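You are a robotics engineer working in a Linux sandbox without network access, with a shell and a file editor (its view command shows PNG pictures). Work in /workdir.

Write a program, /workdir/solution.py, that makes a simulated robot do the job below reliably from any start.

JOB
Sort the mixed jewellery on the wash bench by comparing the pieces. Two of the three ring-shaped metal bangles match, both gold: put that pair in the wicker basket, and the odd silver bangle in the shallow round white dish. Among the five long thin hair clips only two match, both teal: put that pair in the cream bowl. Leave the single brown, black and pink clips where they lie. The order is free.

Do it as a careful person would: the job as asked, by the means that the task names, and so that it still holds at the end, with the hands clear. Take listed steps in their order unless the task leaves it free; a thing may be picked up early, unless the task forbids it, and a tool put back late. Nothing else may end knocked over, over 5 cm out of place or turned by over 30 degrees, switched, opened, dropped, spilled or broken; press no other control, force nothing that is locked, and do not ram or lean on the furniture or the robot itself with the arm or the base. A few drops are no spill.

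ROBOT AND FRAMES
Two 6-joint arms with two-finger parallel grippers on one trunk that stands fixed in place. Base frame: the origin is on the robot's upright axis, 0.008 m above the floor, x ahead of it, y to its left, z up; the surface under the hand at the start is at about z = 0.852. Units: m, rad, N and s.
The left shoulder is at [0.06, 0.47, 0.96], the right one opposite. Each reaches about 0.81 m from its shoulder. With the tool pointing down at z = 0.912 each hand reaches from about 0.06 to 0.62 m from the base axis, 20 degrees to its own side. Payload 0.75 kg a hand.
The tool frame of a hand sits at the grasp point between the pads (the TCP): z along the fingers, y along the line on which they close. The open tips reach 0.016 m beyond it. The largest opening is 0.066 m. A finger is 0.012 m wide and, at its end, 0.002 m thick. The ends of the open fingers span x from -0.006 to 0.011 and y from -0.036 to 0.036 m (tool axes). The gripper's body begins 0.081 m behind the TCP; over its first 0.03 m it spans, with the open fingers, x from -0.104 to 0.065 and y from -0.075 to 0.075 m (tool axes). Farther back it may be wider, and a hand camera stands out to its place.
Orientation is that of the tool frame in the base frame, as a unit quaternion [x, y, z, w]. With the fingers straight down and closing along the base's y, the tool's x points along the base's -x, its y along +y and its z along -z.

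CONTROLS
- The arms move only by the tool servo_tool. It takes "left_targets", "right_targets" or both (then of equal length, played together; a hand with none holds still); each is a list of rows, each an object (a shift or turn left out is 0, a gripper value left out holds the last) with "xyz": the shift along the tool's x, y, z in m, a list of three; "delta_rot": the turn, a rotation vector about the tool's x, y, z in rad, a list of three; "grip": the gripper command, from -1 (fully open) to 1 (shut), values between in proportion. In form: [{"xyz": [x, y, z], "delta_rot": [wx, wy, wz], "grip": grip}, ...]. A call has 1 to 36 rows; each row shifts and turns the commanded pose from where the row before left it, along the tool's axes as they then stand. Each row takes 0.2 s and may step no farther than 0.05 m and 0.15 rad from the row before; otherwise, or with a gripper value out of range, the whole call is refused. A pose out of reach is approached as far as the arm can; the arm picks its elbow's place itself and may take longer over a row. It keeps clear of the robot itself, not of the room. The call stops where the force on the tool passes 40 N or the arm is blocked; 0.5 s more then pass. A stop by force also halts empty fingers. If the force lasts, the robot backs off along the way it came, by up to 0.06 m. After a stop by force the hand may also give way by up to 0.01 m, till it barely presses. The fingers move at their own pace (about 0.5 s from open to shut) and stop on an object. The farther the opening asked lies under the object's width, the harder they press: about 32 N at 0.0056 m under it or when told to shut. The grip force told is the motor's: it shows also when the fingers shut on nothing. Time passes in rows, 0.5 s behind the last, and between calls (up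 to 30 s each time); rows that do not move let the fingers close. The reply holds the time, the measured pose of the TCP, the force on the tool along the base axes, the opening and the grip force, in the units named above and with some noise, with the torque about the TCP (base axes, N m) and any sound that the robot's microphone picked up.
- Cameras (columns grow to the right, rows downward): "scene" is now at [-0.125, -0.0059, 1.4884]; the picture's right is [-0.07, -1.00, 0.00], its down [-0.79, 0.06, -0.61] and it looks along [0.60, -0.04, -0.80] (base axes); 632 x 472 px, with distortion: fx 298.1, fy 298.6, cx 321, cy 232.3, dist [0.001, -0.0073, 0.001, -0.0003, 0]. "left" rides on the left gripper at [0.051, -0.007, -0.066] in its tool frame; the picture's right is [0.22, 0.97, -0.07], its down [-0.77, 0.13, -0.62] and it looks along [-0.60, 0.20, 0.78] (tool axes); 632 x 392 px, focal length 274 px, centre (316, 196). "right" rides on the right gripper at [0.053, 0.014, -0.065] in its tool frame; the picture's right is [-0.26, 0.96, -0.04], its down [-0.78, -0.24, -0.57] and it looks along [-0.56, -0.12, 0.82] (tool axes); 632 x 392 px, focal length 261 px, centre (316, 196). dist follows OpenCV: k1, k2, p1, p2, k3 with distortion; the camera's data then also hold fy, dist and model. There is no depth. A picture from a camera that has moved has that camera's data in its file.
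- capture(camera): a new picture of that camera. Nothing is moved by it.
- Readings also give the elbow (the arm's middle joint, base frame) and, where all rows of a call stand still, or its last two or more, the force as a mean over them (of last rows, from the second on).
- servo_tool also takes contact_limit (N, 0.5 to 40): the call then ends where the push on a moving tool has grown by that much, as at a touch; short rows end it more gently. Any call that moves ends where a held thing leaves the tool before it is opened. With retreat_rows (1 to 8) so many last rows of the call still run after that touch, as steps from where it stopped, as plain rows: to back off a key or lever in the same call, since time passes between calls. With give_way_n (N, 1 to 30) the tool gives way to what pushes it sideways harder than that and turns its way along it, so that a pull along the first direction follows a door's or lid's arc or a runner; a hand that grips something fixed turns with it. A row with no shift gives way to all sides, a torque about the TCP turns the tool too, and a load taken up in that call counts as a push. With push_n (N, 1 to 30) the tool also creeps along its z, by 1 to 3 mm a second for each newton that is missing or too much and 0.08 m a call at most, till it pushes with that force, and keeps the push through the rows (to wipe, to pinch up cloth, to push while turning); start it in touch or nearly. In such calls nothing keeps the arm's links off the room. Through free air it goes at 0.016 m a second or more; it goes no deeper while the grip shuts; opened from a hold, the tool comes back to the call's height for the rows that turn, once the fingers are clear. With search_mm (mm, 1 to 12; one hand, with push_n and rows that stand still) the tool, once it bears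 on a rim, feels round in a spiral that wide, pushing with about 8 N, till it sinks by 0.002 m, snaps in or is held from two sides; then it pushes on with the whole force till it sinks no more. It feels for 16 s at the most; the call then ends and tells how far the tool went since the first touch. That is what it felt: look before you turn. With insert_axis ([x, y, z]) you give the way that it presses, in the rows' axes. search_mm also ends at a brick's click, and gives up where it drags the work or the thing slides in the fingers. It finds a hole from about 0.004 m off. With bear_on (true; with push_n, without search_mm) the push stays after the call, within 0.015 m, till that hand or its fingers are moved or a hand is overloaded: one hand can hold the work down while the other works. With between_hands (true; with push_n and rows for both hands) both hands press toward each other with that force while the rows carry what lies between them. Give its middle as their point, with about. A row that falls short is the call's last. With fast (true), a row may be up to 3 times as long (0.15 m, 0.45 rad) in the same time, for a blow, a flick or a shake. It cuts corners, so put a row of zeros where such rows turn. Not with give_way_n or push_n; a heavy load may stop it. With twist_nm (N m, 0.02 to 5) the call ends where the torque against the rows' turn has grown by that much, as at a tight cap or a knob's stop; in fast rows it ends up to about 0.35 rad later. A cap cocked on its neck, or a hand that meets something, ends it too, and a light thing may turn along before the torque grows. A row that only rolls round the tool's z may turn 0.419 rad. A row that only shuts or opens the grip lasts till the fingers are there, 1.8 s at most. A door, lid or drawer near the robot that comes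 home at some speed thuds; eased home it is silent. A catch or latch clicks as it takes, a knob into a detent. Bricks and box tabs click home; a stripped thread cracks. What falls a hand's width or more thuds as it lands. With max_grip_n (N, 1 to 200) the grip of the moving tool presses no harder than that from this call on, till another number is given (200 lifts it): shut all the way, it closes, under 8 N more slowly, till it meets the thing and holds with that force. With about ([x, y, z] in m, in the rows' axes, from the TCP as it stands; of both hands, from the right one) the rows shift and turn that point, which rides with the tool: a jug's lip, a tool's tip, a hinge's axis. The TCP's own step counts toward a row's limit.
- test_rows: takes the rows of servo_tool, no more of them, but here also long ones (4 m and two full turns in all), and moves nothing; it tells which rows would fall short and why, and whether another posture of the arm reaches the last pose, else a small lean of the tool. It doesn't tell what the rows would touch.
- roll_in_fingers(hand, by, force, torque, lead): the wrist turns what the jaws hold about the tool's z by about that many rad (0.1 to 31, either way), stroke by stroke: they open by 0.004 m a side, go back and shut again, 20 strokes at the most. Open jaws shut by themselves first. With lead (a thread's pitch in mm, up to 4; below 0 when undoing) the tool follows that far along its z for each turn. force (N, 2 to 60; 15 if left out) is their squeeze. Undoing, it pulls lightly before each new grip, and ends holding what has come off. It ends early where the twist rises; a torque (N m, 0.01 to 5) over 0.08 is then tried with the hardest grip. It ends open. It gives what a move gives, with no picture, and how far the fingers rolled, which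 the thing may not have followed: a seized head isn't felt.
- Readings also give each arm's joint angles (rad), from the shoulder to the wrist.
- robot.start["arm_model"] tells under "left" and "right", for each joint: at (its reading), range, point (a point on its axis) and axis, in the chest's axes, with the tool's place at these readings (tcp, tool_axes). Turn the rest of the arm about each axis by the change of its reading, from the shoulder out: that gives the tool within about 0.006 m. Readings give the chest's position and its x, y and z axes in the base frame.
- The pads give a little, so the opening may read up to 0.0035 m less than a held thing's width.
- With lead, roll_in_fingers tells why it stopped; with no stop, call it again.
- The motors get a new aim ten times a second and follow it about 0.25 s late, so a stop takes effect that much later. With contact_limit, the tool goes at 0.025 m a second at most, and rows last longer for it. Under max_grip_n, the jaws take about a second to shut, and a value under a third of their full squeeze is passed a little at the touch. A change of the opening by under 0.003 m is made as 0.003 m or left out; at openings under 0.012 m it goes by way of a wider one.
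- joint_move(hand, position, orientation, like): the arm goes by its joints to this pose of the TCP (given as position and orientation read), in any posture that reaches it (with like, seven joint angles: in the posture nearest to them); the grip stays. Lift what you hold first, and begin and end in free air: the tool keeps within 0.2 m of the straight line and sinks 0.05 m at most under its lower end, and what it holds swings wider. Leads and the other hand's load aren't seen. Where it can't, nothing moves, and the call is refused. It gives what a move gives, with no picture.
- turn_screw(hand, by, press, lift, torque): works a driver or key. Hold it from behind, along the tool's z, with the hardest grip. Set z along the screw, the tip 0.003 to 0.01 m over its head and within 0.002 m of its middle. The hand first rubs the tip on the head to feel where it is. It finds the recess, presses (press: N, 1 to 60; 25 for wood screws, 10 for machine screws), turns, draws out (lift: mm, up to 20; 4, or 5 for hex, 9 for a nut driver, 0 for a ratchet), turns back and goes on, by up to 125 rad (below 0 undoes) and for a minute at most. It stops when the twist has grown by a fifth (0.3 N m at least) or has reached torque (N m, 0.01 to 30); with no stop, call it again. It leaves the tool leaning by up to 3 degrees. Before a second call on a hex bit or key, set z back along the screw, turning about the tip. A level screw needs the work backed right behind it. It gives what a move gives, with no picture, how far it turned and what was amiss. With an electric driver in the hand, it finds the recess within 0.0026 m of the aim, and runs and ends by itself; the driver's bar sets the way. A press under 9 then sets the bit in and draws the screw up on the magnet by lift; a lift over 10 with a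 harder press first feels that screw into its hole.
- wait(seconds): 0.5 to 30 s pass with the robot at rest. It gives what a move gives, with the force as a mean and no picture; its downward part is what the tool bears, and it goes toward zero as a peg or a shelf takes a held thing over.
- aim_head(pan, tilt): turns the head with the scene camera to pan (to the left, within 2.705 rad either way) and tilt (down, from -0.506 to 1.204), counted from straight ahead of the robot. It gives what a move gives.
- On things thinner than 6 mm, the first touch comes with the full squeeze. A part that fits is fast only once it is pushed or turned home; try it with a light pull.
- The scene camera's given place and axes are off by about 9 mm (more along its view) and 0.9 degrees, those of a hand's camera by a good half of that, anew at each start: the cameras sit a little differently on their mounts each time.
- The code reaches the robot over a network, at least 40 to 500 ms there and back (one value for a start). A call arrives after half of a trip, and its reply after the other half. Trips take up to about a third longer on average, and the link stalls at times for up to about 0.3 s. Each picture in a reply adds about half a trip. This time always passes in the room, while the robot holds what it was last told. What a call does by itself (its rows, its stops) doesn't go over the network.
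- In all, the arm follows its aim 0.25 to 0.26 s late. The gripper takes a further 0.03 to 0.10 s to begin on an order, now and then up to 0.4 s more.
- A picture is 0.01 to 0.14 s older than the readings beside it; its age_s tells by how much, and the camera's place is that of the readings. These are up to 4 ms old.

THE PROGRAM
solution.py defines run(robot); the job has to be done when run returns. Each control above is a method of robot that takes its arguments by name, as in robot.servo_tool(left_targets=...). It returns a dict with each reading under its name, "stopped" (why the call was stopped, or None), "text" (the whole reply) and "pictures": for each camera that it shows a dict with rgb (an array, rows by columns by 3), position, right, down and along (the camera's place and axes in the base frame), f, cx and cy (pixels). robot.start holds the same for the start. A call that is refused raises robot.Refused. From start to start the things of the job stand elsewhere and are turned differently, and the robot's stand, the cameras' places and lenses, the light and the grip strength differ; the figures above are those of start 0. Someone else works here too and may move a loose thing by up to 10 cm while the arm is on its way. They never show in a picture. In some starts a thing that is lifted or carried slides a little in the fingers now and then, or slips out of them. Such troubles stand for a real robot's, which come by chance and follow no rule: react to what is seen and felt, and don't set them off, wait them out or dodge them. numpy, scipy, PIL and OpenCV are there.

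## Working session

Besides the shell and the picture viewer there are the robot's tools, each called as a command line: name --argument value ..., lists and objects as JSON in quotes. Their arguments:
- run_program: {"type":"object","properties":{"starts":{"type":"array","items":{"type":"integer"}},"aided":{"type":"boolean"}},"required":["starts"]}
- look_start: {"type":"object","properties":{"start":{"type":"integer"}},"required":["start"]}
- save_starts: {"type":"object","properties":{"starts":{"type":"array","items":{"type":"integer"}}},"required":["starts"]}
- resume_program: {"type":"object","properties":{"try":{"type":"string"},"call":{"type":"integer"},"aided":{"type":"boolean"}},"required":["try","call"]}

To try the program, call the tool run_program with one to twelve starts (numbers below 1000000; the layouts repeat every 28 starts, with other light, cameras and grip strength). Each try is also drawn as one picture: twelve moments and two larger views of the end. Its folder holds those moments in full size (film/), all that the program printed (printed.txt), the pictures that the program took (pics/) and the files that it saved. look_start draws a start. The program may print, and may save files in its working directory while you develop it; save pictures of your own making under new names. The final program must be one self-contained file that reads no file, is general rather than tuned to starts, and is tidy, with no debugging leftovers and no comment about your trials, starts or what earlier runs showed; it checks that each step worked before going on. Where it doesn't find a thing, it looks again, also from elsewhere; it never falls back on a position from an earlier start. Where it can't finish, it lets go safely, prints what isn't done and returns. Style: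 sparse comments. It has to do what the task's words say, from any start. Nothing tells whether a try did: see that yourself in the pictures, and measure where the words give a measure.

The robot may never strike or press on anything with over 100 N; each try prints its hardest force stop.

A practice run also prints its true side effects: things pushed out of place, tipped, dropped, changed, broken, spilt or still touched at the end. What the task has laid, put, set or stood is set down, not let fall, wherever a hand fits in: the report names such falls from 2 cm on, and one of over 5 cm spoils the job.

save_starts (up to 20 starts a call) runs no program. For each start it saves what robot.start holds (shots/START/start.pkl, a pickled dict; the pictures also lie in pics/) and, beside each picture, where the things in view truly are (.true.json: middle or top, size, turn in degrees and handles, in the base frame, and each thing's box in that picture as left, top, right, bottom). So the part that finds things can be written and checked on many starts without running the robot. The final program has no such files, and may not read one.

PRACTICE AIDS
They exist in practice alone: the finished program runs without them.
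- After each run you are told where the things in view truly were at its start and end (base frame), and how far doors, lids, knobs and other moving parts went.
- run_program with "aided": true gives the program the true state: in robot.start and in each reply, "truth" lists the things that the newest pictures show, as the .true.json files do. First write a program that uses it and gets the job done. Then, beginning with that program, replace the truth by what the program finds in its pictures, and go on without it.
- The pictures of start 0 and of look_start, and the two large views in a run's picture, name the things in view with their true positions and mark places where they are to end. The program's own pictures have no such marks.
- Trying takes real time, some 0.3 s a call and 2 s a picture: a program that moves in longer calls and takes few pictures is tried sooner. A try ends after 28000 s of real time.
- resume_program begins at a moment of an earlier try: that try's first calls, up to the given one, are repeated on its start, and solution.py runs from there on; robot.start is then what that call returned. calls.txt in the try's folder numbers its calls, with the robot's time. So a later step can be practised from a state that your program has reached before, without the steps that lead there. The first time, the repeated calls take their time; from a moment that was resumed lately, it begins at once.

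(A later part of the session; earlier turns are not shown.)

```bash
cd /workdir && cat src/c_job.py
```

```text
class Sorter:
    def __init__(self, robot):
        self.robot = robot
        self.frame = Frame(np.array(robot.start["pictures"]["scene"]["position"]))
        self.arms = [Arm(robot, side, self.frame.origin) for side in ("left", "right")]
        self.bench = Bench()
        self.surveyed = None
        self.failures = []

    def sort(self):
        for _ in range(30):
            try:
                if not self.advance():
                    break
            except Blocked as reason:
                print("A move ended early:", reason)
                self.recover()

    def advance(self):
        """Looks at the bench and deals with one piece; tells whether there was anything to do."""
        self.survey()
        for arm in self.arms:
            if self.holds(arm):
                self.deliver(arm, self.home_of(arm.hold))
                return True
        piece = self.next_piece() or self.search()
        if piece:
            self.failures.append(piece.pos)
            if self.transfer(piece):
                self.failures.pop()
        return bool(piece)

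    def finish(self):
        for arm in self.arms:
            for _ in range(3):
                try:
                    self.put_aside(arm)
                    self.park(arm)
                    break
                except Blocked:
                    self.recover()
        for kind in WANTED:
            if self.bench.missing(kind):
                print(f"Not done: {NAME[kind]}s seen in the {HOME_OF[kind]}: {self.bench.count(kind)} of {WANTED[kind]}.")
        if not any(map(self.bench.missing, WANTED)):
            print("All five pieces are sorted.")

    def recover(self):
        for arm in self.arms:
            if not arm.parked:
                with contextlib.suppress(Blocked):
                    arm.withdraw()

    def park(self, arm):
        if not arm.parked:
            tip = np.array([0.25, 0.45 * np.sign(arm.shoulder[1]), 0.21]) - arm.origin * [1, 1, 0]
            arm.move(tip, DOWN, None if arm.hold else FULL_OPEN, over=self.bench.heights(), step=0.04)
            if not arm.calibrated:
                arm.calibrate()
            arm.parked = True

    def clear_way(self, arm):
        for other in self.arms:
            if other is not arm:
                self.park(other)

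    def scene(self):
        view = View(self.robot.capture(camera="scene")["pictures"]["scene"], -UP * NOMINAL_BENCH_Z)
        return view.hiding([hull for arm in self.arms if not arm.parked for hull in arm.hulls()], 4)

    def has_moved(self, thing):
        """Whether a thing has left its place since the last survey; None if an arm hides it."""
        return is_changed(self.surveyed, self.scene(), thing)

    def survey(self):
        for arm in self.arms:
            self.park(arm)
        for pan, tilt in ((0.0, 0.85), (0.25, 0.95), (-0.25, 0.75)):
            if len(self.bench.vessels) < 3:
                self.robot.aim_head(pan=pan, tilt=tilt)
            self.surveyed = self.scene()
            self.bench.read(self.surveyed)
            if len(self.bench.vessels) == 3:
                break
        dev("survey", *self.bench.vessels.values(), *self.bench.loose)  # DEV

    def home_of(self, piece):
        return self.bench.vessels.get(HOME_OF[piece.kind])

    def setbacks(self, piece):
        return sum(apart(piece.pos, place) < 0.025 for place in self.failures)

    def next_piece(self):
        pieces = [piece for piece in self.bench.loose
                  if self.home_of(piece) and self.bench.missing(piece.kind) and self.setbacks(piece) < 6]
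        return min(pieces, default=None,
                   key=lambda piece: (self.setbacks(piece) // 2, ["gold", "teal", "silver"].index(piece.kind), -piece.score))

    def search(self):
        """Looks with the hands into the vessels, behind them and elsewhere, till a missing piece shows."""
        bench = self.bench
        for stray in list(bench.loose):
            if not bench.missing(stray.kind) and not self.setbacks(stray):
                self.failures.append(stray.pos)
                bench.stored = [piece for piece in bench.stored if piece.kind != stray.kind]
                self.inspect(self.home_of(stray).pos)
        kinds = [kind for kind in sorted(WANTED, key=bench.missing, reverse=True) if HOME_OF[kind] in bench.vessels]
        spots = [bench.vessels[HOME_OF[kind]].pos + [ahead, 0, 0] for kind in kinds for ahead in (0.0, 0.11)]
        for spot in spots + list(lattice([-0.45, -0.25, 0.25, 0.45], [0.30, 0.50], [0.0])[:, [1, 0, 2]]):
            if self.next_piece() or not any(map(bench.missing, kinds)):
                break
            self.inspect(spot)
        return self.next_piece()

    def inspect(self, spot):
        self.bench.inspect(self.look_down_on(spot), spot)

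    def look_down_on(self, spot):
        """A hand camera picture of a place, from as steeply above as an arm can get."""
        self.frame.centre_on(spot)
        yaw, pitch = np.radians(lattice(np.arange(0, 360, 20), np.arange(-50, 51, 10))).T
        axes = tool_axes(yaw, pitch, 0 * yaw)
        sight = axes @ [-0.3, 0, 0.954]
        options = []
        for arm in self.arms:
            tips = spot + sight * 0.23 / sight[:, 2:] - axes @ (arm.camera_pos - TIP)
            cost = arm.strain(tips, axes) + 10 * (1 + sight[:, 2])
            options.append((cost.min(), arm, tips[cost.argmin()], axes[cost.argmin()]))
        cost, arm, tip, axes = min(options, key=lambda option: option[0])
        if np.isfinite(cost):
            self.clear_way(arm)
            arm.move(tip, axes, FULL_OPEN, over=self.bench.heights())
        return arm.look()

    def spots_in(self, target):
        return resting_spots(target, self.bench.count("teal") > 0)

    def plan(self, piece, heights):
        """A grasp and where it takes the piece: home, or else to a place where the other hand can go on."""
        home = self.home_of(piece)
        grasp = plan_transfer(self.arms, piece, self.spots_in(home), heights)
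        if not grasp:
            for place in self.bench.free_places(heights):
                if plan_transfer(self.arms, Thing(piece.kind, place.pos), self.spots_in(home), heights):
                    grasp = plan_transfer(self.arms, piece, self.spots_in(place), heights)
                    if grasp:
                        return grasp, place
        return grasp, home

    def transfer(self, piece):
        self.frame.centre_on(piece.pos)
        for _ in range(5):
            heights = self.bench.heights(without=piece)
            grasp, target = self.plan(piece, heights)
            if not grasp:
                return False
            dev("grasp", piece, grasp.arm.side, np.degrees(grasp.hold.pitch), np.degrees(np.arcsin(grasp.axes[2, 1])), grasp.opening, grasp.cost, target.kind)  # DEV
            self.clear_way(grasp.arm)
            tip, axes = grasp.pose(piece)
            grasp.arm.failed_poses.append((tip, axes))
            grasp.arm.move(stand_off(tip, axes), axes, grasp.opening, over=heights)
            expected = self.frame.origin + outline(piece)
            if not self.sight_piece(grasp.arm, piece):
                return False
            if apart(self.frame.origin + outline(piece), expected).max() < 0.02:
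                return self.pick(piece, grasp, way_out(piece, heights)) and self.deliver(grasp.arm, target)
            grasp.arm.failed_poses.pop()
        return False

    def spot(self, view, piece, reach, depth):
        """The piece as a picture shows it near its expected place, or None."""
        if piece.kind == "teal":
            found = [clip for clip in find_clips(view, patch(piece.pos, reach + 0.05, CELL)) if not self.bench.is_home(clip)]
        else:
            found = [ring for ring in find_rings(view, patch(piece.pos, reach, CELL if reach > 0.04 else 0.002), depth)
                     if ring.score > 0.5 and nearest([piece] + self.bench.stored, ring.pos, reach) is piece]
        dev("spot", *found)  # DEV
        return min((other for other in found if apart(other.pos, piece.pos) < reach), default=None,
                   key=lambda other: np.linalg.norm(other.pos - piece.pos) - 0.1 * other.score
                   + 0.05 * abs(wrap(other.yaw - piece.yaw, np.pi)))

    def sight_piece(self, arm, piece):
        """Checks from close up that a piece is there and is what it seemed, and lines up on it."""
        seen = self.spot(arm.look(), piece, 0.055, 0.025)
        if not seen:
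            self.bench.loose.remove(piece)
            return False
        tint = (seen.tint + piece.tint) / 2
        if piece.kind not in ("teal", metal(tint)) and not piece.close:
            self.bench.loose.remove(piece)
            self.bench.add([replace(piece, kind=metal(tint), tint=tint, close=True)])
            return False
        # A large offset is the cameras' error only if the scene camera still sees the piece in its place.
        if apart(seen.pos, piece.pos) > 0.015 and not piece.close and self.has_moved(piece) is not False:
            self.park(arm)
            if self.has_moved(piece):
                return False
        self.frame.line_up(piece, seen)
        return True

    def pick(self, piece, grasp, away):
        """Takes up a piece, shutting and lifting so that it moves away from a close neighbour."""
        arm, width = grasp.arm, CLIP_WIDTH if piece.kind == "teal" else RING_OUT - RING_IN
        across = grasp.axes[:, 1] * [1, 1, 0]
        grasp.tip = grasp.tip + across * (away @ turn(2, piece.yaw) @ across) * (grasp.opening - width) / 6
        tip, axes = grasp.pose(piece)
        arm.move(tip + HOVER * UP, axes, step=0.02)
        for _ in range(3):
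            arm.centre(tip)
            seen = self.spot(arm.look(), piece, 0.02, 0.01)
            if not seen:
                arm.withdraw()
                return False
            self.frame.line_up(piece, seen)
            tip, axes = grasp.pose(piece)
            if apart(tip, arm.tip) < 0.004:
                break
        arm.move(arm.aimed_tip, axes)
        if arm.lower(tip, 0.015):
            dev("touch", arm.tip - tip)  # DEV
            self.frame.origin[2] += np.clip(arm.tip[2] - tip[2], -0.009, 0.005)
        if arm.tip[2] < tip[2] + 0.007 and arm.take(width):
            arm.hold = grasp.hold
            arm.failed_poses.pop()
            self.bench.loose.remove(piece)
            if not piece.close:
                self.frame.fix(piece.pos)
            if piece.kind == "teal" and away.any():
                arm.ease(0.005)
                arm.move(arm.aimed_tip + 0.016 * away + 0.004 * UP, axes, step=0.004)
        else:
            arm.ease(0.006)
            arm.grip(grasp.opening)
        arm.withdraw(all_the_way=not arm.hold)
        return self.holds(arm)

    @staticmethod
    def holds(arm):
        if arm.hold and arm.opening < 0.0012:
            print(f"The {NAME[arm.hold.kind]} slipped out of the fingers.")
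            dev("LOST")  # DEV
            arm.hold = None
        return bool(arm.hold)

    def deliver(self, arm, target):
        watch = target.kind != "bench"
        for _ in range(4):
            if self.place(arm, target, watch):
                return True
            if not arm.hold:
                return False
            self.survey()
            again = self.bench.vessels.get(target.kind, target)
            watch, target = apart(again.pos, target.pos) > 0.004, again
        self.put_aside(arm)
        return False

    def put_aside(self, arm):
        for place in self.bench.free_places(self.bench.heights()):
            if self.holds(arm):
                self.place(arm, place, watch=False)

    def place(self, arm, target, watch):
        """Sets the held piece down in a vessel or on the bench; with watch, only if the target stays put."""
        self.frame.centre_on(target.pos)
        hold, heights, spots = arm.hold, self.bench.heights(), self.spots_in(target)
        cost, tip, axes = plan_release(arm, hold, arm.axes, spots, Space(heights, target.pos))
        if not np.isfinite(cost) or (watch and self.has_moved(target)):
            return False
        dev("release", cost, tip + axes @ hold.offset - target.pos, np.degrees(np.arcsin(axes[2, :2])))  # DEV
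        if hold.kind == "teal":
            # A clip sits at the very fingertips, so it is carried low.
            arm.move(tip + HOVER * UP, axes, over=heights, margin=0.022, step=0.022)
        else:
            arm.move(stand_off(tip, axes), axes, over=heights)
        if not self.holds(arm) or (watch and self.has_moved(target)):
            return False
        if target.kind in RIM_RADIUS:
            shift, score = rim_shift(arm.look(), target)
            dev("rim", shift, score)  # DEV
            self.frame.origin += 0.5 * shift * (score > 0.5)
        arm.failed_poses.append((tip, axes))
        arm.move(tip + HOVER * UP, axes, step=0.02)
        arm.centre(tip)
        ready = self.holds(arm) and not (watch and self.has_moved(target))
        if ready:
            arm.lower(tip, 0.0 if target.kind in RIM_RADIUS else 0.012)
        dev("set", ready, arm.tip - tip, arm.opening)  # DEV
        if not ready or arm.tip[2] > tip[2] + 0.02:
            arm.withdraw()
            return False
        arm.failed_poses.pop()
        arm.grip(release_opening(hold.kind))
        arm.hold = None
        arm.withdraw()
        resting = Thing(hold.kind, (tip + axes @ hold.offset) * [1, 1, 0] + UP * spots[0, 2], np.arctan2(*axes[1::-1, 0]))
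        return target.kind == "bench" or self.confirm(arm, resting)

    def confirm(self, arm, resting):
        """Checks that one more piece now lies in the vessel, if need be from straight above."""
        arm.grip(FULL_OPEN)
        seen = self.find_stored(arm.look(), resting) or self.find_stored(self.look_down_on(resting.pos * [1, 1, 0]), resting)
        if seen:
            self.bench.stored.append(seen)
        return bool(seen)

    def find_stored(self, view, resting):
        if resting.kind == "teal":
            cover = teal_cover(view, self.home_of(resting))
            dev("cover", cover)  # DEV
            return resting if cover > 0.35 + 0.8 * self.bench.count("teal") else None
        ring = self.spot(view, resting, 0.04, 0.01)
        settled = ring and replace(resting, pos=ring.pos)
        return settled if ring and self.bench.is_home(settled) else None


def run(robot):
    sorter = Sorter(robot)
    try:
        sorter.sort()
    finally:
        sorter.finish()
```

```bash
cd /workdir && cat src/a_see.py
```

```text
"""Sorts the bangles and the teal hair clips into the basket, the dish and the bowl.

Things are kept in the bench frame: x and y as the scene camera sees them, z from the bench top.
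Where that frame lies for the arms is learned from the hand cameras and by touch.
"""
import contextlib
import copy
import itertools
from dataclasses import dataclass, replace

import cv2
import numpy as np
from scipy import ndimage
from scipy.spatial.transform import Rotation

HOME_OF = {"gold": "basket", "silver": "dish", "teal": "bowl"}
WANTED = {"gold": 2, "silver": 1, "teal": 2}
NAME = {"gold": "gold bangle", "silver": "silver bangle", "teal": "teal clip"}

NOMINAL_BENCH_Z = 0.86
RING_OUT, RING_IN, RING_MID, RING_HEIGHT = 0.033, 0.030, 0.0315, 0.011
CLIP_LENGTH, CLIP_WIDTH, CLIP_HEIGHT = 0.089, 0.012, 0.012
BASKET_HALF = np.array([0.110, 0.080])
RIM_RADIUS = {"bowl": 0.060, "dish": 0.054}
RIM_HEIGHT = {"basket": 0.050, "bowl": 0.052, "dish": 0.027}
FLOOR = 0.006
CLIP_REST = {"basket": FLOOR, "bowl": 0.026, "dish": 0.018}

UP = np.array([0.0, 0.0, 1.0])
DOWN = np.diag([-1.0, 1.0, -1.0])
TIP = np.array([0.0028, 0.0, 0.016])
FULL_OPEN = 0.066
# Corners of one finger in the tool frame, y counted from its pad; the first five are its outline.
FINGER = np.array([
    [0.0161, 0.0213, -0.028], [0.0075, 0.0014, 0.016], [0.0078, -0.0005, 0.016],
    [-0.0021, -0.0005, 0.016], [-0.0178, 0.0038, -0.028], [0.0180, 0.0038, -0.028],
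    [-0.0178, 0.0213, -0.028], [0.0270, 0.0270, -0.038], [0.0270, 0.0040, -0.038],
    [-0.0300, 0.0050, -0.060], [-0.0300, 0.0270, -0.060], [0.0270, 0.0270, -0.054],
    [0.0270, 0.0050, -0.054]])

CELL = 0.003
GRID_CORNER = np.array([0.10, -0.72])
GRID = np.stack(np.meshgrid(GRID_CORNER[0] + CELL * np.arange(250),
                            GRID_CORNER[1] + CELL * np.arange(480), [0.0], indexing="ij"), -1)[:, :, 0]


@dataclass(eq=False)
class Thing:
    kind: str
    pos: np.ndarray  # middle of its underside
    yaw: float = 0.0
    scale: float = 1.0
    score: float = 0.0
    tint: float = 0.0
    close: bool = False  # known from a hand camera rather than from the scene camera


def apart(a, b):
    return np.linalg.norm((a - b)[..., :2], axis=-1)


def nearest(things, pos, within):
    return min((t for t in things if apart(t.pos, pos) < within), key=lambda t: apart(t.pos, pos), default=None)


def wrap(angle, period=2 * np.pi):
    return (angle + period / 2) % period - period / 2


def turn(axis, angle):
    return Rotation.from_rotvec(np.multiply.outer(angle, np.eye(3)[axis])).as_matrix()


def circle(n):
    angle = np.arange(n) * 2 * np.pi / n
    return np.stack([np.cos(angle), np.sin(angle), 0 * angle], -1)


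def lattice(*axes):
    return np.stack(np.meshgrid(*axes, indexing="ij"), -1).reshape(-1, len(axes))


def patch(middle, reach, step):
    ticks = np.arange(-round(reach / step), round(reach / step) + 1) * step
    return lattice(ticks, ticks, [0.0]).reshape(len(ticks), len(ticks), 3) + middle


def blur(image, sigma):
    return cv2.GaussianBlur(image.astype(np.float32), (0, 0), sigma)


def disc(radius):
    return cv2.getStructuringElement(cv2.MORPH_ELLIPSE, (2 * int(round(radius)) + 1,) * 2)


def climb(score, start, steps):
    """Pattern search for the maximum of a function that scores many rows of values at once."""
    moves = lattice(*[[0, -1, 1]] * len(start))
    best = np.array(start, float)
    for step in steps:
        for _ in range(12):
            values = score(best + moves * step)
            best = best + moves[values.argmax()] * step
            if values.argmax() == 0:
                break
    return best, float(values.max())


def peaks(values, floor, spacing, count):
    top = (values == ndimage.maximum_filter(values, spacing)) & (values > floor)
    return [tuple(i) for i in np.argwhere(top)[np.argsort(-values[top])[:count]]]


def outline(thing):
    """Points on a thing, whose hull is about its shape."""
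    if thing.kind == "teal":
        local = lattice(np.linspace(-0.5, 0.5, 9) * CLIP_LENGTH, [-CLIP_WIDTH / 2, CLIP_WIDTH / 2], [0, CLIP_HEIGHT])
    elif thing.kind == "basket":
        local = lattice([-1, 1], [-1, 1], [0, 1]) * [*BASKET_HALF, RIM_HEIGHT["basket"]]
    elif thing.kind in RIM_RADIUS:
        rim = circle(24) * RIM_RADIUS[thing.kind]
        local = np.vstack([0.55 * rim, rim + UP * RIM_HEIGHT[thing.kind]])
    else:
        local = np.vstack([circle(18) * RING_OUT, circle(18) * RING_OUT + UP * RING_HEIGHT])
    return thing.pos + thing.scale * local @ turn(2, thing.yaw).T


def inset(vessel, points):
    """How far points lie inside a vessel's rim, seen from above."""
    if vessel.kind == "basket":
        local = np.abs((points - vessel.pos) @ turn(2, vessel.yaw))[..., :2]
        return (BASKET_HALF * vessel.scale - local).min(-1)
    return RIM_RADIUS[vessel.kind] * vessel.scale - apart(points, vessel.pos)


class View:
    """A picture as log colours, with its camera and a mask of what the robot does not hide."""

    def __init__(self, picture, shift):
        self.pos = np.array(picture["position"], float) + shift
        self.axes = np.array([picture[key] for key in ("right", "down", "along")], float)
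        self.focal = np.array([picture["f"], picture.get("fy", picture["f"])], np.float32)
        self.middle = np.array([picture["cx"], picture["cy"]], np.float32)
        self.dist = np.array(picture.get("dist", (0, 0)), np.float32)
        self.log = np.log(blur(picture["rgb"], 0.7) + 10)
        red, green, self.blue = cv2.split(self.log)
        self.cool = self.blue - red
        self.green = 2 * green - 1.3 * red - 0.7 * self.blue
        faint = (green - red > 0.08) & (self.cool > -0.06) & (self.blue - green < 0.75 * (green - red))
        self.teal = ndimage.binary_propagation(faint & (green - red > 0.17) & (self.cool > 0.1), mask=faint)
        self.glare = (green - red > 0.04) & (self.cool > 0.05) & (green > 4.6) & ~self.teal
        self.seen = np.ones_like(red)

    def project(self, points):
        local = ((points - self.pos) @ self.axes.T).astype(np.float32)
        flat = np.clip(local[..., :2] / np.maximum(local[..., 2:], 1e-3), -30, 30)
        r2 = np.minimum(flat[..., :1] ** 2 + flat[..., 1:] ** 2, 2.5)
        return flat * (1 + self.dist[0] * r2 + self.dist[1] * r2 ** 2) * self.focal + self.middle

    def pixel_size(self, point):
        return max(float((point - self.pos) @ self.axes[2]), 0.03) / float(self.focal[0])

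    @staticmethod
    def read(image, pixels):
        count = pixels.size // 2
        rows = np.resize(pixels.astype(np.float32), (count // 512 + 1, 512, 2))
        values = cv2.remap(image.astype(np.float32, copy=False), rows, None, cv2.INTER_LINEAR)
        return values.reshape(-1, *image.shape[2:])[:count].reshape(pixels.shape[:-1] + image.shape[2:])

    def at(self, image, points):
        return self.read(image, self.project(points))

    def sees(self, points):
        return self.at(self.seen, points) > 0.99

    def cover(self, hulls, margin):
        """Mask of the convex hulls of point sets, widened by a margin in pixels."""
        mask = np.zeros(self.seen.shape, np.uint8)
        for points in hulls:
            cv2.fillConvexPoly(mask, cv2.convexHull(np.round(self.project(points)).astype(np.int32)), 1)
        return cv2.dilate(mask, disc(margin)) > 0

    def hiding(self, hulls, margin):
        view = copy.copy(self)
        view.seen = self.seen * ~self.cover(hulls, margin)
        return view

    def edges(self, sigma, faint):
        """Edge directions as doubled-angle vectors, of unit length for clear edges, and the seen mask."""
        across, down = (cv2.Sobel(self.log, cv2.CV_32F, *order, scale=1 / 8) * self.seen[..., None]
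                        for order in ((1, 0), (0, 1)))
        xx, yy, xy = (blur((a * b).mean(-1), sigma) for a, b in ((across, across), (down, down), (across, down)))
        weight = self.seen / (xx + yy + faint ** 2)
        return np.dstack([(xx - yy) * weight, 2 * xy * weight, self.seen])


def camera_error(view, tool, axes, opening):
    """Shift of a hand camera in the tool frame that puts the fingers' outline on their picture."""
    corners = np.stack([(FINGER[:5] + [0, opening / 2, 0]) * [1, side, 1] for side in (1, -1)])
    light = np.exp(view.log[..., 0] / 2) / 5
    stations = np.r_[np.linspace(0.2, 0.97, 16), 1.3, 1.7, np.linspace(2.1, 2.9, 8), np.linspace(3.03, 3.8, 16)]
    edge, part = stations.astype(int), (stations % 1)[:, None]

    def contrast(shifts, gap):
        pixels = view.project(tool + (corners - shifts[:, None, None]) @ axes.T)
        first, run = pixels[:, :, edge], np.diff(pixels, axis=2)[:, :, edge]
        normal = run[..., ::-1] * [1, -1] / (np.linalg.norm(run, axis=-1, keepdims=True) + 1e-6)
        normal *= gap * np.sign(((first - pixels.mean(2, keepdims=True)) * normal).sum(-1, keepdims=True))
        spots = first + run * part
        return np.tanh(view.read(light, spots + normal) - view.read(light, spots - normal)).mean((1, 2))

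    ticks = np.arange(-8, 9) * 0.0025
    starts = lattice(ticks, ticks, ticks)
    fits = []
    for shift in starts[np.argsort(-contrast(starts, 7))[:6]]:
        for step, gap in ((0.0012, 5), (0.0006, 3), (0.0003, 1.5)):
            shift, score = climb(lambda s: contrast(s, gap), shift, [step])
        fits.append((shift, score))
    return max(fits, key=lambda fit: fit[1])


def edge_match(view, field, points, tangents):
    """How well the edges in a picture run along curves; hidden parts count a little against."""
    pixels = view.project(points)
    run = view.project(points + 0.001 * tangents) - pixels
    dx, dy = run[..., 0], run[..., 1]
    found = view.read(field, pixels)
    match = (found[..., 0] * (dy * dy - dx * dx) - found[..., 1] * 2 * dx * dy) / (dx * dx + dy * dy + 1e-9)
    return match.mean(-1) / np.maximum(0.15 + 0.85 * found[..., 2].mean(-1), 0.55)


def ring_match(view, field, fits):
    """How well bangles (x, y, z, tilt about x, tilt about y) match the edges in a picture."""
    out = circle(36)
    facing = (out @ (view.pos - fits[0, :3]) > RING_OUT)[:, None]
    rims = np.vstack([out * RING_OUT + UP * RING_HEIGHT, out * RING_IN + UP * RING_HEIGHT,
                      out * np.where(facing, RING_OUT, RING_IN)])
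    tilts = turn(0, -fits[:, 3]) @ turn(1, -fits[:, 4])
    return edge_match(view, field, fits[:, None, :3] + rims @ tilts, np.tile(np.cross(UP, out), (3, 1)) @ tilts)


def fit_ring(view, stages, place, freedoms):
    """Refines a bangle's place; after x and y, the freedoms are its distance and its two tilts."""
    basis = np.diag([1.0, 1.0, 0.0, 25.0, 25.0])
    basis[2, :3] = 2 * (view.pos - place) / np.linalg.norm(view.pos - place)
    basis, best = basis[:freedoms], np.zeros(freedoms)

    def match(field, changes):
        return ring_match(view, field, np.r_[place, 0, 0] + changes) - changes ** 2 @ [150, 150, 150, 4, 4]

    for field, steps in stages:
        best, score = climb(lambda rows: match(field, rows @ basis), best, steps)
    return Thing("ring", place + best @ basis[:, :3], score=score)


def distinct(rings):
    kept = []
    for ring in sorted(rings, key=lambda ring: -ring.score):
        if ring.score > 0.3 and not nearest(kept, ring.pos, 0.025):
            kept.append(ring)
    return kept


def find_rings(view, area, depth=0.0):
    """Bangles lying at the places of a grid, or up to depth above or below; tint is low for gold."""
    middle = area.mean((0, 1))
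    step, size = area[1, 0, 0] - area[0, 0, 0], view.pixel_size(middle)
    coarse = view.edges(max(1.0, 0.6 * step / size), 0.012)
    fine, sharp = view.edges(1.0, 0.015), view.edges(1.0, 0.06)
    out = circle(24)
    top = out * RING_MID + UP * RING_HEIGHT * (1.0 if size < 0.002 else 0.5)
    starts = []
    for rise in np.linspace(-depth, depth, 2 * round(depth / 0.005) + 1):
        places = area + (view.pos - area) * rise / (view.pos[2] - middle[2])
        match = np.array([edge_match(view, coarse, row[:, None] + top, np.cross(UP, out)) for row in places])
        starts += [(match[i], places[i]) for i in peaks(match, 0.2, int(0.02 / step), 16)]
    stages = [(fine, (0.002, 0.001)), (sharp, (0.0007, 0.0003)), (fine, (0.0,))]
    starts = sorted(starts, key=lambda start: -start[0])[:16]
    rings = distinct(fit_ring(view, stages, place, 3 if depth else 2) for _, place in starts)
    if depth:
        # A hand leans by some degrees more or less than it reads, so the bench seems tilted.
        stages.insert(0, (view.edges(2.5, 0.015), (0.002, 0.001)))
        rings = distinct(fit_ring(view, stages, ring.pos, 5) for ring in rings[:5])
    rings = [ring for ring in rings if abs(ring.pos[2] - middle[2]) < depth + 0.006]
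    for ring in rings:
        ring.tint = ring_tint(view, ring)
        ring.kind = metal(ring.tint)
    return rings


def metal(tint):
    return "gold" if tint < -0.17 else "silver"


def colours_round(view, ring, *circles):
    points = ring.pos + np.vstack([circle(36) * radius + UP * height for radius, height in circles])
    return view.at(view.log, points)[view.sees(points)]


def ring_tint(view, ring):
    """How much bluer a ring is than its ground: about zero for silver, well below for gold."""
    band = colours_round(view, ring, (RING_MID, 0.006), (RING_MID, RING_HEIGHT))
    ground = colours_round(view, ring, (0.012, 0.006), (0.050, 0.006))
    if min(len(band), len(ground)) < 10:
        return 0.0
    red, _, blue = np.log(np.exp(band).mean(0) / np.exp(ground).mean(0))
    ring.ab = np.log(np.exp(band).mean(0)); ring.ag = np.log(np.exp(ground).mean(0))  # DEV
    return float(blue - red)


def is_hollow(view, ring):
    """Whether the same ground shows within a ring as around it."""
    within = colours_round(view, ring, (0.006, 0.006), (0.013, 0.006))
    around = colours_round(view, ring, (0.050, 0.006), (0.056, 0.006))
    if min(len(within), len(around)) < 10:
        return False
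    band = colours_round(view, ring, (RING_MID, 0.006), (RING_MID, 0.010)); g = np.median(within, 0)  # DEV
    ring.old = float(np.median(band[:, 2] - band[:, 0]) - (g[2] - g[0]))  # DEV
    change = around - np.median(within, 0)
    return np.quantile(np.linalg.norm(change - 0.8 * change.mean(1, keepdims=True), axis=1), 0.3) < 0.16


def best_box(value, step, half, border, angles):
    """Best place and turn for a box that is high in a square patch of values, with a low border."""
    n = len(value)
    inner = tuple(2 * int(round(h / step - 0.5)) + 1 for h in half[::-1])
    outer = tuple(k + 2 * int(round(border / step)) for k in inner)
    best = (-np.inf, None, None)
    for angle in angles:
        warp = cv2.getRotationMatrix2D(((n - 1) / 2,) * 2, -np.degrees(angle), 1)
        turned = cv2.warpAffine(value.astype(np.float32), warp, (n, n))
        within, whole = (cv2.boxFilter(turned, -1, k, normalize=False, borderType=cv2.BORDER_CONSTANT)
                         for k in (inner, outer))
        score = blur(within / np.prod(inner) - (whole - within) / (np.prod(outer) - np.prod(inner)), 1.0) / 2
< truncated lines 335-436 >
... rim, and how clearly."""
    out = circle(72)
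    radius, top = RIM_RADIUS[vessel.kind] * vessel.scale, vessel.pos + UP * RIM_HEIGHT[vessel.kind] * vessel.scale

    def match(field, shifts, gap):
        edge = edge_match(view, field, top + shifts[:, None] + out * radius, np.cross(UP, out))
        pale = rim_contrast(view, top + shifts, np.full(len(shifts), radius), gap)
        return 0.6 * edge + 0.4 * pale - ((shifts / [0.06, 0.06, 0.04]) ** 2).sum(1)

    coarse, fine = view.edges(0.0012 / view.pixel_size(top), 0.02), view.edges(1.5, 0.04)
    ticks = np.arange(-8, 9) * 0.002
    starts = lattice(ticks, ticks, ticks[4:13:2])
    return climb(lambda shifts: match(fine, shifts, 0.002), starts[match(coarse, starts, 0.003).argmax()], (0.001, 0.0005))


def is_changed(before, now, thing):
    """Whether two scene pictures clearly differ where a thing was, shadows aside."""
    shown = before.cover([outline(thing)], 3)
    both = shown & (cv2.erode(now.seen * before.seen, disc(2)) > 0)
    if both.sum() < 0.3 * shown.sum():
        return None
    old, new = ((view.log - blur(view.log, 2.5))[both].ravel() for view in (before, now))
    dev("ncc", thing.kind, np.corrcoef(old, new)[0, 1], both.sum() / shown.sum())  # DEV
    return bool(np.corrcoef(old, new)[0, 1] < 0.45)


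class Wood:
    """Where a scene picture shows bare bench top, and how its colours depart from that wood."""

    def __init__(self, view):
        grey = view.log.mean(-1)
        rough = blur(np.abs(grey - blur(grey, 1.0)), 1.5)
        cool, green = blur(view.cool, 0.8), blur(view.green, 1.0)
        rows, columns = np.indices(grey.shape) / 300.0
        terms = np.dstack([1 + 0 * grey, grey, rows, columns, columns ** 2])
        points = lattice(np.arange(0.28, 0.54, 0.008), np.arange(-0.65, 0.65, 0.008), [0.0])
        picked = tuple(view.project(points[view.sees(points)]).astype(int).T[::-1])
        self.rough = np.log(rough / np.quantile(rough[picked], 0.3) + 1e-3)
        plain = (self.rough[picked] < 0.4) & (np.abs(cool[picked] - np.median(cool[picked])) < 0.25)
        usual = plain
        for _ in range(3):
            self.cool, self.green = (image - terms @ np.linalg.lstsq(terms[picked][usual], image[picked][usual], rcond=None)[0]
                                     for image in (cool, green))
            self.bare = (np.abs(self.cool) < 0.12) & (np.abs(self.green) < 0.11)
            usual = plain & self.bare[picked]
        self.bare &= self.rough < 1.5
        smooth = view.at(self.bare & (self.rough < 0.7), GRID) > 0.5
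        labels, _ = ndimage.label(cv2.morphologyEx(smooth.astype(np.uint8), cv2.MORPH_OPEN, disc(0.03 / CELL)))
        wide = np.isin(labels, 1 + np.flatnonzero(np.bincount(labels[60:].ravel())[1:] * CELL ** 2 > 0.01))
        self.top = np.zeros(wide.shape, np.uint8)
        if wide.any():
            cv2.fillConvexPoly(self.top, cv2.convexHull(np.argwhere(wide)[:, ::-1].astype(np.int32)), 1)
        self.top = np.maximum.accumulate(cv2.dilate(self.top, disc(0.012 / CELL)), 0) > 0


def cell_of(points):
    index = np.round((points[..., :2] - GRID_CORNER) / CELL).astype(int)
    return np.clip(index[..., 0], 0, GRID.shape[0] - 1), np.clip(index[..., 1], 0, GRID.shape[1] - 1)


def basket_match(view, wood, fits):
    """How well baskets (x, y, yaw, scale) match a rough, straw-coloured shape with a darker floor."""
    ticks = np.linspace(-0.75, 0.75, 16)
    rim = np.vstack([lattice(ticks, [-1, 1], [0]), lattice([-1, 1], ticks, [0])])
    axes, place, scale = turn(2, -fits[:, 2]), fits[:, None, :3] * [1, 1, 0], fits[:, 3, None, None]
    outward = np.trunc(rim) @ axes
    top = place + scale * ((rim * [*BASKET_HALF, 0]) @ axes + UP * RIM_HEIGHT["basket"])
    facing = ((view.pos - top) * outward).sum(-1, keepdims=True) / view.pos[2]
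    border = np.where(facing > 0.15, top * [1, 1, 0] - 0.004 * outward, top)
    floor_border = np.where(facing > -0.1, top, top * [1, 1, 0] + UP * FLOOR) - 0.008 * outward
    cues = np.dstack([wood.green - 0.5 * wood.cool, np.minimum(wood.rough, 1.6), view.seen])
    inner, edge, outer, beyond = (view.at(cues, border + outward * by) for by in (-0.003, 0.002, 0.006, 0.016))
    wall, floor = (view.at(view.log, floor_border + outward * by)[..., 1] for by in (0.005, -0.005))
    seen = inner[..., 2] * beyond[..., 2] > 0.98
    match = (0.35 * np.tanh((inner - outer)[..., 0] / 0.15) + 0.2 * np.tanh((edge - beyond)[..., 1] / 0.8)
             + 0.45 * np.tanh((wall - floor) / 0.5))
    return (match * seen).mean(1) / np.maximum(seen.mean(1), 0.25) - 3 * (fits[:, 3] - 1) ** 2


def find_basket(view, wood):
    """The basket in a scene picture: a rough, warm-coloured box on the smooth wood."""
    wicker = np.clip(np.minimum((wood.rough - 0.9) / 0.3, (0.08 - blur(wood.cool, 1.5)) / 0.06), -1, 1)
    middle = np.array([0.42, 0.0, RIM_HEIGHT["basket"] / 2])
    value = view.at(wicker * view.seen, patch(middle, 0.55, 0.005))
    unit, ticks = np.array([1, 1, 10, 8]), np.arange(-4, 5) * 0.007
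    baskets = []
    for angles in np.radians(np.arange(-45, 135, 5)).reshape(2, -1):
        filled, offset, yaw = best_box(value, 0.005, BASKET_HALF + [0.028, 0.012], 0.025, angles)
        starts = np.r_[(middle + offset)[:2], yaw, 1] + lattice(ticks, ticks, ticks[1:-1], ticks[3:6]) * unit
        for band in np.split(starts, 3) if filled > 0.35 else ():
            fit, score = climb(lambda fits: basket_match(view, wood, fits),
                               band[basket_match(view, wood, band).argmax()], (0.003 * unit, 0.001 * unit))
            baskets.append(Thing("basket", fit[:3] * [1, 1, 0], fit[2], fit[3], score))
    return max(baskets, key=lambda basket: basket.score, default=None)


def clutter_heights(view, wood, known):
    """A cautious height map of all else: thin shapes lie flat, broad ones may stand as tall as they look."""
    other = ~wood.bare & ~view.cover([outline(thing) for thing in known], 3)
    heights = 0.018 * cv2.morphologyEx((view.at(other, GRID + UP * 0.006) > 0.5).astype(np.uint8), cv2.MORPH_OPEN, disc(1))
    solid = (other & (wood.cool > 0.1)).astype(np.uint8)
    solid = cv2.morphologyEx(solid, cv2.MORPH_OPEN, disc(0.011 / view.pixel_size(np.array([0.55, 0, 0]))))
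    # The foot of a thing takes on the colour of the wood.
    footed, solid = (cv2.dilate(solid, np.ones((rows, 3), np.uint8), anchor=(1, rows - 1)) for rows in (5, 1))
    standing = np.ones(heights.shape, bool)
    for level in np.arange(0.0, 0.161, 0.008):
        standing &= view.at(footed if level < 0.03 else solid, GRID + UP * level) > 0.5
        heights[standing] = np.maximum(heights[standing], level)
    return heights * cv2.erode(wood.top.astype(np.uint8), disc(0.015 / CELL))


class Bench:
    """What is known to lie where."""

    def __init__(self):
        self.vessels = {}
        self.loose = []
        self.stored = []
        self.clutter = np.zeros(GRID.shape[:2])
        self.top = np.zeros(GRID.shape[:2], bool)

    def read(self, view):
        wood = Wood(view)
        self.top = wood.top
        for kind, vessel in dict(self.round_vessels(view), basket=find_basket(view, wood)).items():
            if vessel:
                self.move_vessel(vessel)
        view = view.hiding(map(outline, self.vessels.values()), 2)
        rings = [ring for ring in find_rings(view, GRID[20:215]) if ring.score > 0.62 and is_hollow(view, ring)]
        clips = [clip for clip in find_clips(view, GRID[20:215, 35:-35]) if clip.score > 0.42]
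        pieces = list(filter(self.carries, rings + clips))
        self.clutter = clutter_heights(view, wood, pieces + list(self.vessels.values()))
        self.loose = [piece for piece in self.loose if piece.close]
        self.add(pieces)

    def inspect(self, view, spot):
        """Notes the pieces that a hand camera shows around a place."""
        area, bowl = patch(spot, 0.13, CELL), self.vessels.get("bowl")
        pieces = [ring for ring in find_rings(view, area, 0.015) if ring.score > 0.62]
        for ring in pieces:
            ring.pos[2] = FLOOR * any(inset(vessel, ring.pos) > 0 for vessel in self.vessels.values())
        if bowl:
            if apart(spot, bowl.pos) < 0.02:
                count = min(round(teal_cover(view, bowl) + 0.15), WANTED["teal"]) - self.count("teal")
                self.stored += [Thing("teal", bowl.pos + UP * 0.02) for _ in range(count)]
            view = view.hiding([outline(bowl)], 0)
        for clip in find_clips(view, area):
            rest = max((CLIP_REST[kind] for kind, vessel in self.vessels.items() if inset(vessel, clip.pos) > 0), default=0)
            clip.pos = clip.pos + (view.pos - clip.pos) * rest / view.pos[2]
            if clip.score > 0.45:
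                pieces.append(clip)
        dev("inspect", spot, *pieces, bowl and self.count("teal"))  # DEV
        self.add([replace(piece, close=True) for piece in pieces if self.carries(piece)])

    def add(self, pieces):
        known = self.loose + self.stored
        for piece in sorted(pieces, key=lambda piece: not nearest(known, piece.pos, 0.035)):
            alike = ["teal"] if piece.kind == "teal" else ["gold", "silver"]
            # A bangle mirrors the vessel that it lies in, so there the count tells more than its tint.
            housed = next((kind for kind in alike if self.is_home(replace(piece, kind=kind))), None)
            same = (nearest([other for other in known if other.kind in alike], piece.pos, 0.035)
                    or nearest([other for other in known if other.kind == housed and other in self.stored], piece.pos, 0.3))
            if same:
                known.remove(same)
            elif not housed:
                self.loose.append(piece)
            elif self.missing(housed):
                self.stored.append(replace(piece, kind=housed))
            else:
                self.loose += [replace(piece, kind=kind) for kind in alike if self.missing(kind)]
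        self.compare_bangles()

    def round_vessels(self, view):
        found = {}
        for kind in set(RIM_RADIUS) & set(self.vessels):
            rims = find_rims(view, patch(self.vessels[kind].pos, 0.11, 0.006), kind, 3)
            found.update({kind: rim for rim in rims[:1] if rim.score > 0.7 and apart(rim.pos, self.vessels[kind].pos) < 0.11})
        if set(RIM_RADIUS) <= set(self.vessels):
            return found
        rims = [rim for rim in find_rims(view, GRID[20:225:2, ::2], "bowl", 10) if rim.score > 0.7 and self.carries(rim)]
        pair = rims[:1] + [rim for rim in rims if apart(rim.pos, rims[0].pos) > 0.07][:1]
        if len(pair) < 2:
            return {}
        # The bowl is the wider and the creamier of the two.
        dish, bowl = sorted(pair, key=lambda rim: rim.scale - 2 * rim.tint)
        return {"bowl": bowl, **{"dish": rim for rim in find_rims(view, patch(dish.pos, 0.06, 0.006), "dish", 1)}}

    def move_vessel(self, vessel):
        for piece in self.stored:
            if HOME_OF[piece.kind] == vessel.kind:
                piece.pos = piece.pos + vessel.pos - self.vessels[vessel.kind].pos
        self.vessels[vessel.kind] = vessel

    def carries(self, thing):
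        """Whether a thing is on the bench top and, for a clip, in front of the brushes and tubes along its back."""
        row, column = cell_of(thing.pos)
        return 0 < CELL * self.top[:row + 1, column].sum() < (0.36 if thing.kind == "teal" else 0.48)

    def compare_bangles(self):
        """Of the bangles still to sort, the least yellow is the silver one."""
        rings = [piece for piece in self.loose if piece.kind != "teal"]
        if len(rings) == self.missing("gold") + self.missing("silver"):
            for rank, ring in enumerate(sorted(rings, key=lambda ring: ring.tint)):
                ring.kind = "gold" if rank < self.missing("gold") else "silver"

    def count(self, kind):
        return sum(piece.kind == kind for piece in self.stored)

    def missing(self, kind):
        return max(0, WANTED[kind] - self.count(kind))

    def is_home(self, piece):
        home = self.vessels.get(HOME_OF[piece.kind])
        return bool(home and inset(home, piece.pos) > 0.025)

    def free_places(self, heights):
        """Bare places on the bench, the roomiest and most central first."""
        room = CELL * ndimage.distance_transform_edt(self.top & (heights < 0.002))
        merit = np.minimum(room, 0.07) - 0.08 * apart(GRID, np.array([0.42, 0.0, 0.0]))
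        return [Thing("bench", GRID[index]) for index in peaks(merit * (room > 0.045), 0.0, 15, 8)]

    def heights(self, without=None):
        heights = self.clutter.copy()
        for kind, vessel in self.vessels.items():
            depth = inset(vessel, GRID)
            wall = {"basket": (0.012, 0.015), "bowl": (0.002, 0.024), "dish": (0.002, 0.017)}[kind]
            heights[depth > -0.001] = np.interp(depth, wall, (RIM_HEIGHT[kind] * vessel.scale, FLOOR))[depth > -0.001]
        for piece in self.loose + self.stored:
            if piece is not without:
                on = on_clip(piece, GRID, 0.001) if piece.kind == "teal" else np.abs(apart(GRID, piece.pos) - RING_MID) < 0.003
                heights[on] = np.maximum(heights[on], piece.pos[2] + RING_HEIGHT)
        return heights


class Frame:
    """The bench frame's origin as the arms read it, which varies a little from place to place."""

    def __init__(self, camera):
        self.camera = camera - UP * NOMINAL_BENCH_Z
        self.origin = UP * NOMINAL_BENCH_Z
        self.expected = self.origin.copy()
        self.fixes = []

    def sensitivity(self, place):
        """How a place seems to shift with typical errors of the scene camera's position and angles."""
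        ray = place - self.camera
        errors = np.hstack([np.diag([0.010, 0.010, 0.016]), 0.014 * np.cross(np.eye(3), ray).T])
        return ((np.eye(3) - np.outer(ray, UP) / ray[2]) @ errors)[:2]

    def fix(self, place):
        self.fixes.append((self.sensitivity(place), self.origin.copy()))

    def centre_on(self, place):
        if self.fixes:
            rows, origins = (np.vstack(column) for column in zip(*self.fixes))
            errors = np.linalg.solve(rows.T @ rows + 0.004 ** 2 * np.eye(6), rows.T @ origins[:, :2].ravel())
            self.expected = np.r_[self.sensitivity(place) @ errors, np.median(origins[:, 2])]
        self.origin[:] = self.expected

    def line_up(self, piece, seen):
        """Brings a piece to where a hand camera sees it: the frame shifts as far as is plausible, the piece the rest."""
        offset = self.origin + seen.pos - piece.pos - self.expected
        limit = (0.004 if piece.close else 0.012) if self.fixes else 0.055
        rest = (offset - np.clip(offset, -limit, limit)) * [1, 1, 0]
        self.origin[:] = self.expected + offset - rest
        piece.pos = piece.pos + rest
        piece.yaw += wrap(seen.yaw - piece.yaw, np.pi)
        dev("line_up", offset, self.origin)  # DEV
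```

```bash
cd /workdir && cat src/z_dev.py dev/build.sh dev/ed.py dev/brief.py dev/lg.sh; ls
```

```text
import pickle as _pickle, time as _time
np.set_printoptions(precision=4, suppress=True, linewidth=220)
_LOG, _MOVES, _STATE = [], [], {"t": 0, "out": None}


def _fmt(x):
    if isinstance(x, Thing):
        return "<%s %.3f,%.3f,%.3f y%d k%.2f s%.2f t%.2f>" % (x.kind, *x.pos, np.degrees(x.yaw), x.scale, x.score, x.tint)
    return "%.4g" % x if isinstance(x, (float, np.floating)) else str(x)


def dev(*args):
    line = "%6.1f " % _STATE["t"] + " ".join(_fmt(a) for a in args)
    if _STATE["out"]:
        _STATE["out"].write(line + "\n"); _STATE["out"].flush()
    elif _STATE.get("echo"):
        print(line)


class _Spy:
    def __init__(self, robot):
        self.robot, self.start, self.Refused, self.last, self.n = robot, robot.start, robot.Refused, robot.start, 0

    def aim_head(self, **kw):
        return self.robot.aim_head(**kw)

    def servo_tool(self, **kw):
        r = self.last = self.robot.servo_tool(**kw)
        _STATE["t"] = r["t"]
        h = "left" if "left_targets" in kw else "right"
        arm = _STATE["sorter"].arms[h == "right"]
        _MOVES.append((r["t"], h, r[h + "_position"], r[h + "_orientation"], r[h + "_opening"], bool(arm.hold),
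                       [t for t in r.get("truth") or [] if t["name"] in ("bangle", "hair clip") and "centre" in t]))
        R = Rotation.from_quat(r[h + "_orientation"]).as_matrix()
        dev("    .", h[0], len(kw[h + "_targets"]), r[h + "_position"] + R @ TIP, "lag", np.round((r[h + "_position"] - arm.aim[0]) * 1000, 1),
            "F", r[h + "_wrist_force"], r[h + "_opening"], "elb", r[h + "_joint angles"][3], r["stopped"] or "")
        return r

    def capture(self, camera):
        r = self.robot.capture(camera=camera)
        s = _STATE["sorter"]
        arm = s.arms[camera == "right"]
        _LOG.append(dict(cam=camera, t=_STATE["t"], truth=r.get("truth"), pic={k: v for k, v in r["pictures"][camera].items() if k != "rgb"},
                         origin=s.frame.origin.copy(), shift=arm.camera_shift, campos=arm.camera_pos, axes=arm.axes, opening=arm.opening,
                         hold=arm.hold and dict(arm.hold.__dict__), parked=[a.parked for a in s.arms],
                         vessels={k: dict(v.__dict__) for k, v in s.bench.vessels.items()}))
        near = [t for t in r.get("truth") or [] if t["name"] in ("bangle", "hair clip", "salts bowl", "spare soap dish") and "centre" in t
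                and camera != "scene" and np.linalg.norm((t["centre"] - arm.tcp)[:2]) < 0.11]
        dev("  pic", len(_LOG) - 1, camera, *["{%s %.3f,%.3f,%.3f y%d t%d}" % (t["name"][-4:], *(np.r_[t["centre"][:2], t["foot_top_z"][0]] - s.frame.origin), t["yaw"], t["tilt"]) for t in near])
        return r


_run, _init = run, Sorter.__init__


def _spy_init(self, robot):
    _STATE["sorter"] = self
    _init(self, robot)


Sorter.__init__ = _spy_init


def run(robot):
    _STATE["out"] = open("dev.txt", "w")
    try:
        _run(_Spy(robot))
    finally:
        _pickle.dump(_LOG, open("log.pkl", "wb"))
        _pickle.dump(_MOVES, open("moves.pkl", "wb"))
cd /workdir
cat src/a_see.py src/b_plan.py src/c_job.py src/z_dev.py > dev/sol.py
if [ "$1" = final ]; then cat src/a_see.py src/b_plan.py src/c_job.py | grep -v '# DEV' > solution.py; else cp dev/sol.py solution.py; fi
python3 -m py_compile solution.py
def sub(f, *pairs):
    s=open(f).read()
    for a,b in zip(pairs[::2],pairs[1::2]):
        assert s.count(a)==1,(s.count(a),a)
        s=s.replace(a,b)
    open(f,'w').write(s)
def between(f,a,b,new):
    s=open(f).read(); assert s.count(a)==1,(s.count(a),a); i=s.index(a); j=s.index(b,i+1) if b else len(s)
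    open(f,'w').write(s[:i]+new+s[j:])
A,B,C='src/a_see.py','src/b_plan.py','src/c_job.py'
import sys,re,glob
for a in sys.argv[1:]:
  r,s=(a.split(':')+['*'])[:2]
  for d in sorted(glob.glob('runs/%03d_start%s'%(int(r),s))):
    out='== '+d
    for l in open(d+'/dev.txt'):
        w=l.split()
        if len(w)<2: continue
        n=lambda:[float(x) for x in re.findall(r'(?<![a-z])-?\d+\.?\d*(?:e-\d+)?',l[8:])]
        mm=lambda v:','.join('%d'%round(1000*x) for x in v)
        k=w[1]
        if k=='grasp': out+='\n%d %s %s %s p%s r%s c%s%s'%(float(w[0]),w[2][1:],w[3][:-6],w[-6][0],w[-5],w[-4],w[-2][:4],' BENCH'*(w[-1]=='bench'))
        elif k=='spot': m=re.search(r' s0?(\S+)',l[12:]); out+=' '+(m.group(1) if m else 'NONE')
        elif k=='touch': out+=' T'+mm(n())
        elif k=='shut': out+=' shut'+mm(n())
        elif k=='release': out+=' rel%.1f'%n()[0]
        elif k=='rim': out+=' rim%s(%.2f)'%(mm(n()[:3]),n()[3])
        elif k=='set': out+=' set%s%s'%('' if w[2]=='True' else 'NO',mm(n()[:3]))
        elif k=='cover': out+=' cov%.1f'%n()[0]
        elif k=='LOST': out+=' LOST'
        elif k=='inspect': out+=' I%d'%l.count('<')
        elif k=='ncc' and float(w[3])<.7: out+=' ncc%s%.2f'%(w[2],float(w[3]))
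        elif 'stopped' in l or 'refused' in l: out+=' STOP@%s'%w[0]
    print(out)
# lg.sh run start from to [all]
f=$(printf 'runs/%03d_start%s/dev.txt' $1 $2)
if [ -n "$5" ]; then awk -v a=$3 -v b=$4 '$1>=a && $1<=b' $f | sed 's/ elb [0-9.]*//; s/  */ /g' | cut -c1-150
else awk -v a=$3 -v b=$4 '$1>=a && $1<=b' $f | grep -v '    \.\|scene$\|line_up\| survey\| ncc\|calibrate' | sed 's/ k1.00//g; s/  */ /g' | cut -c1-190; fi
__pycache__
dev
pics
runs
shots
solution.py
src
src_v11
src_v12
src_v9
start0
```

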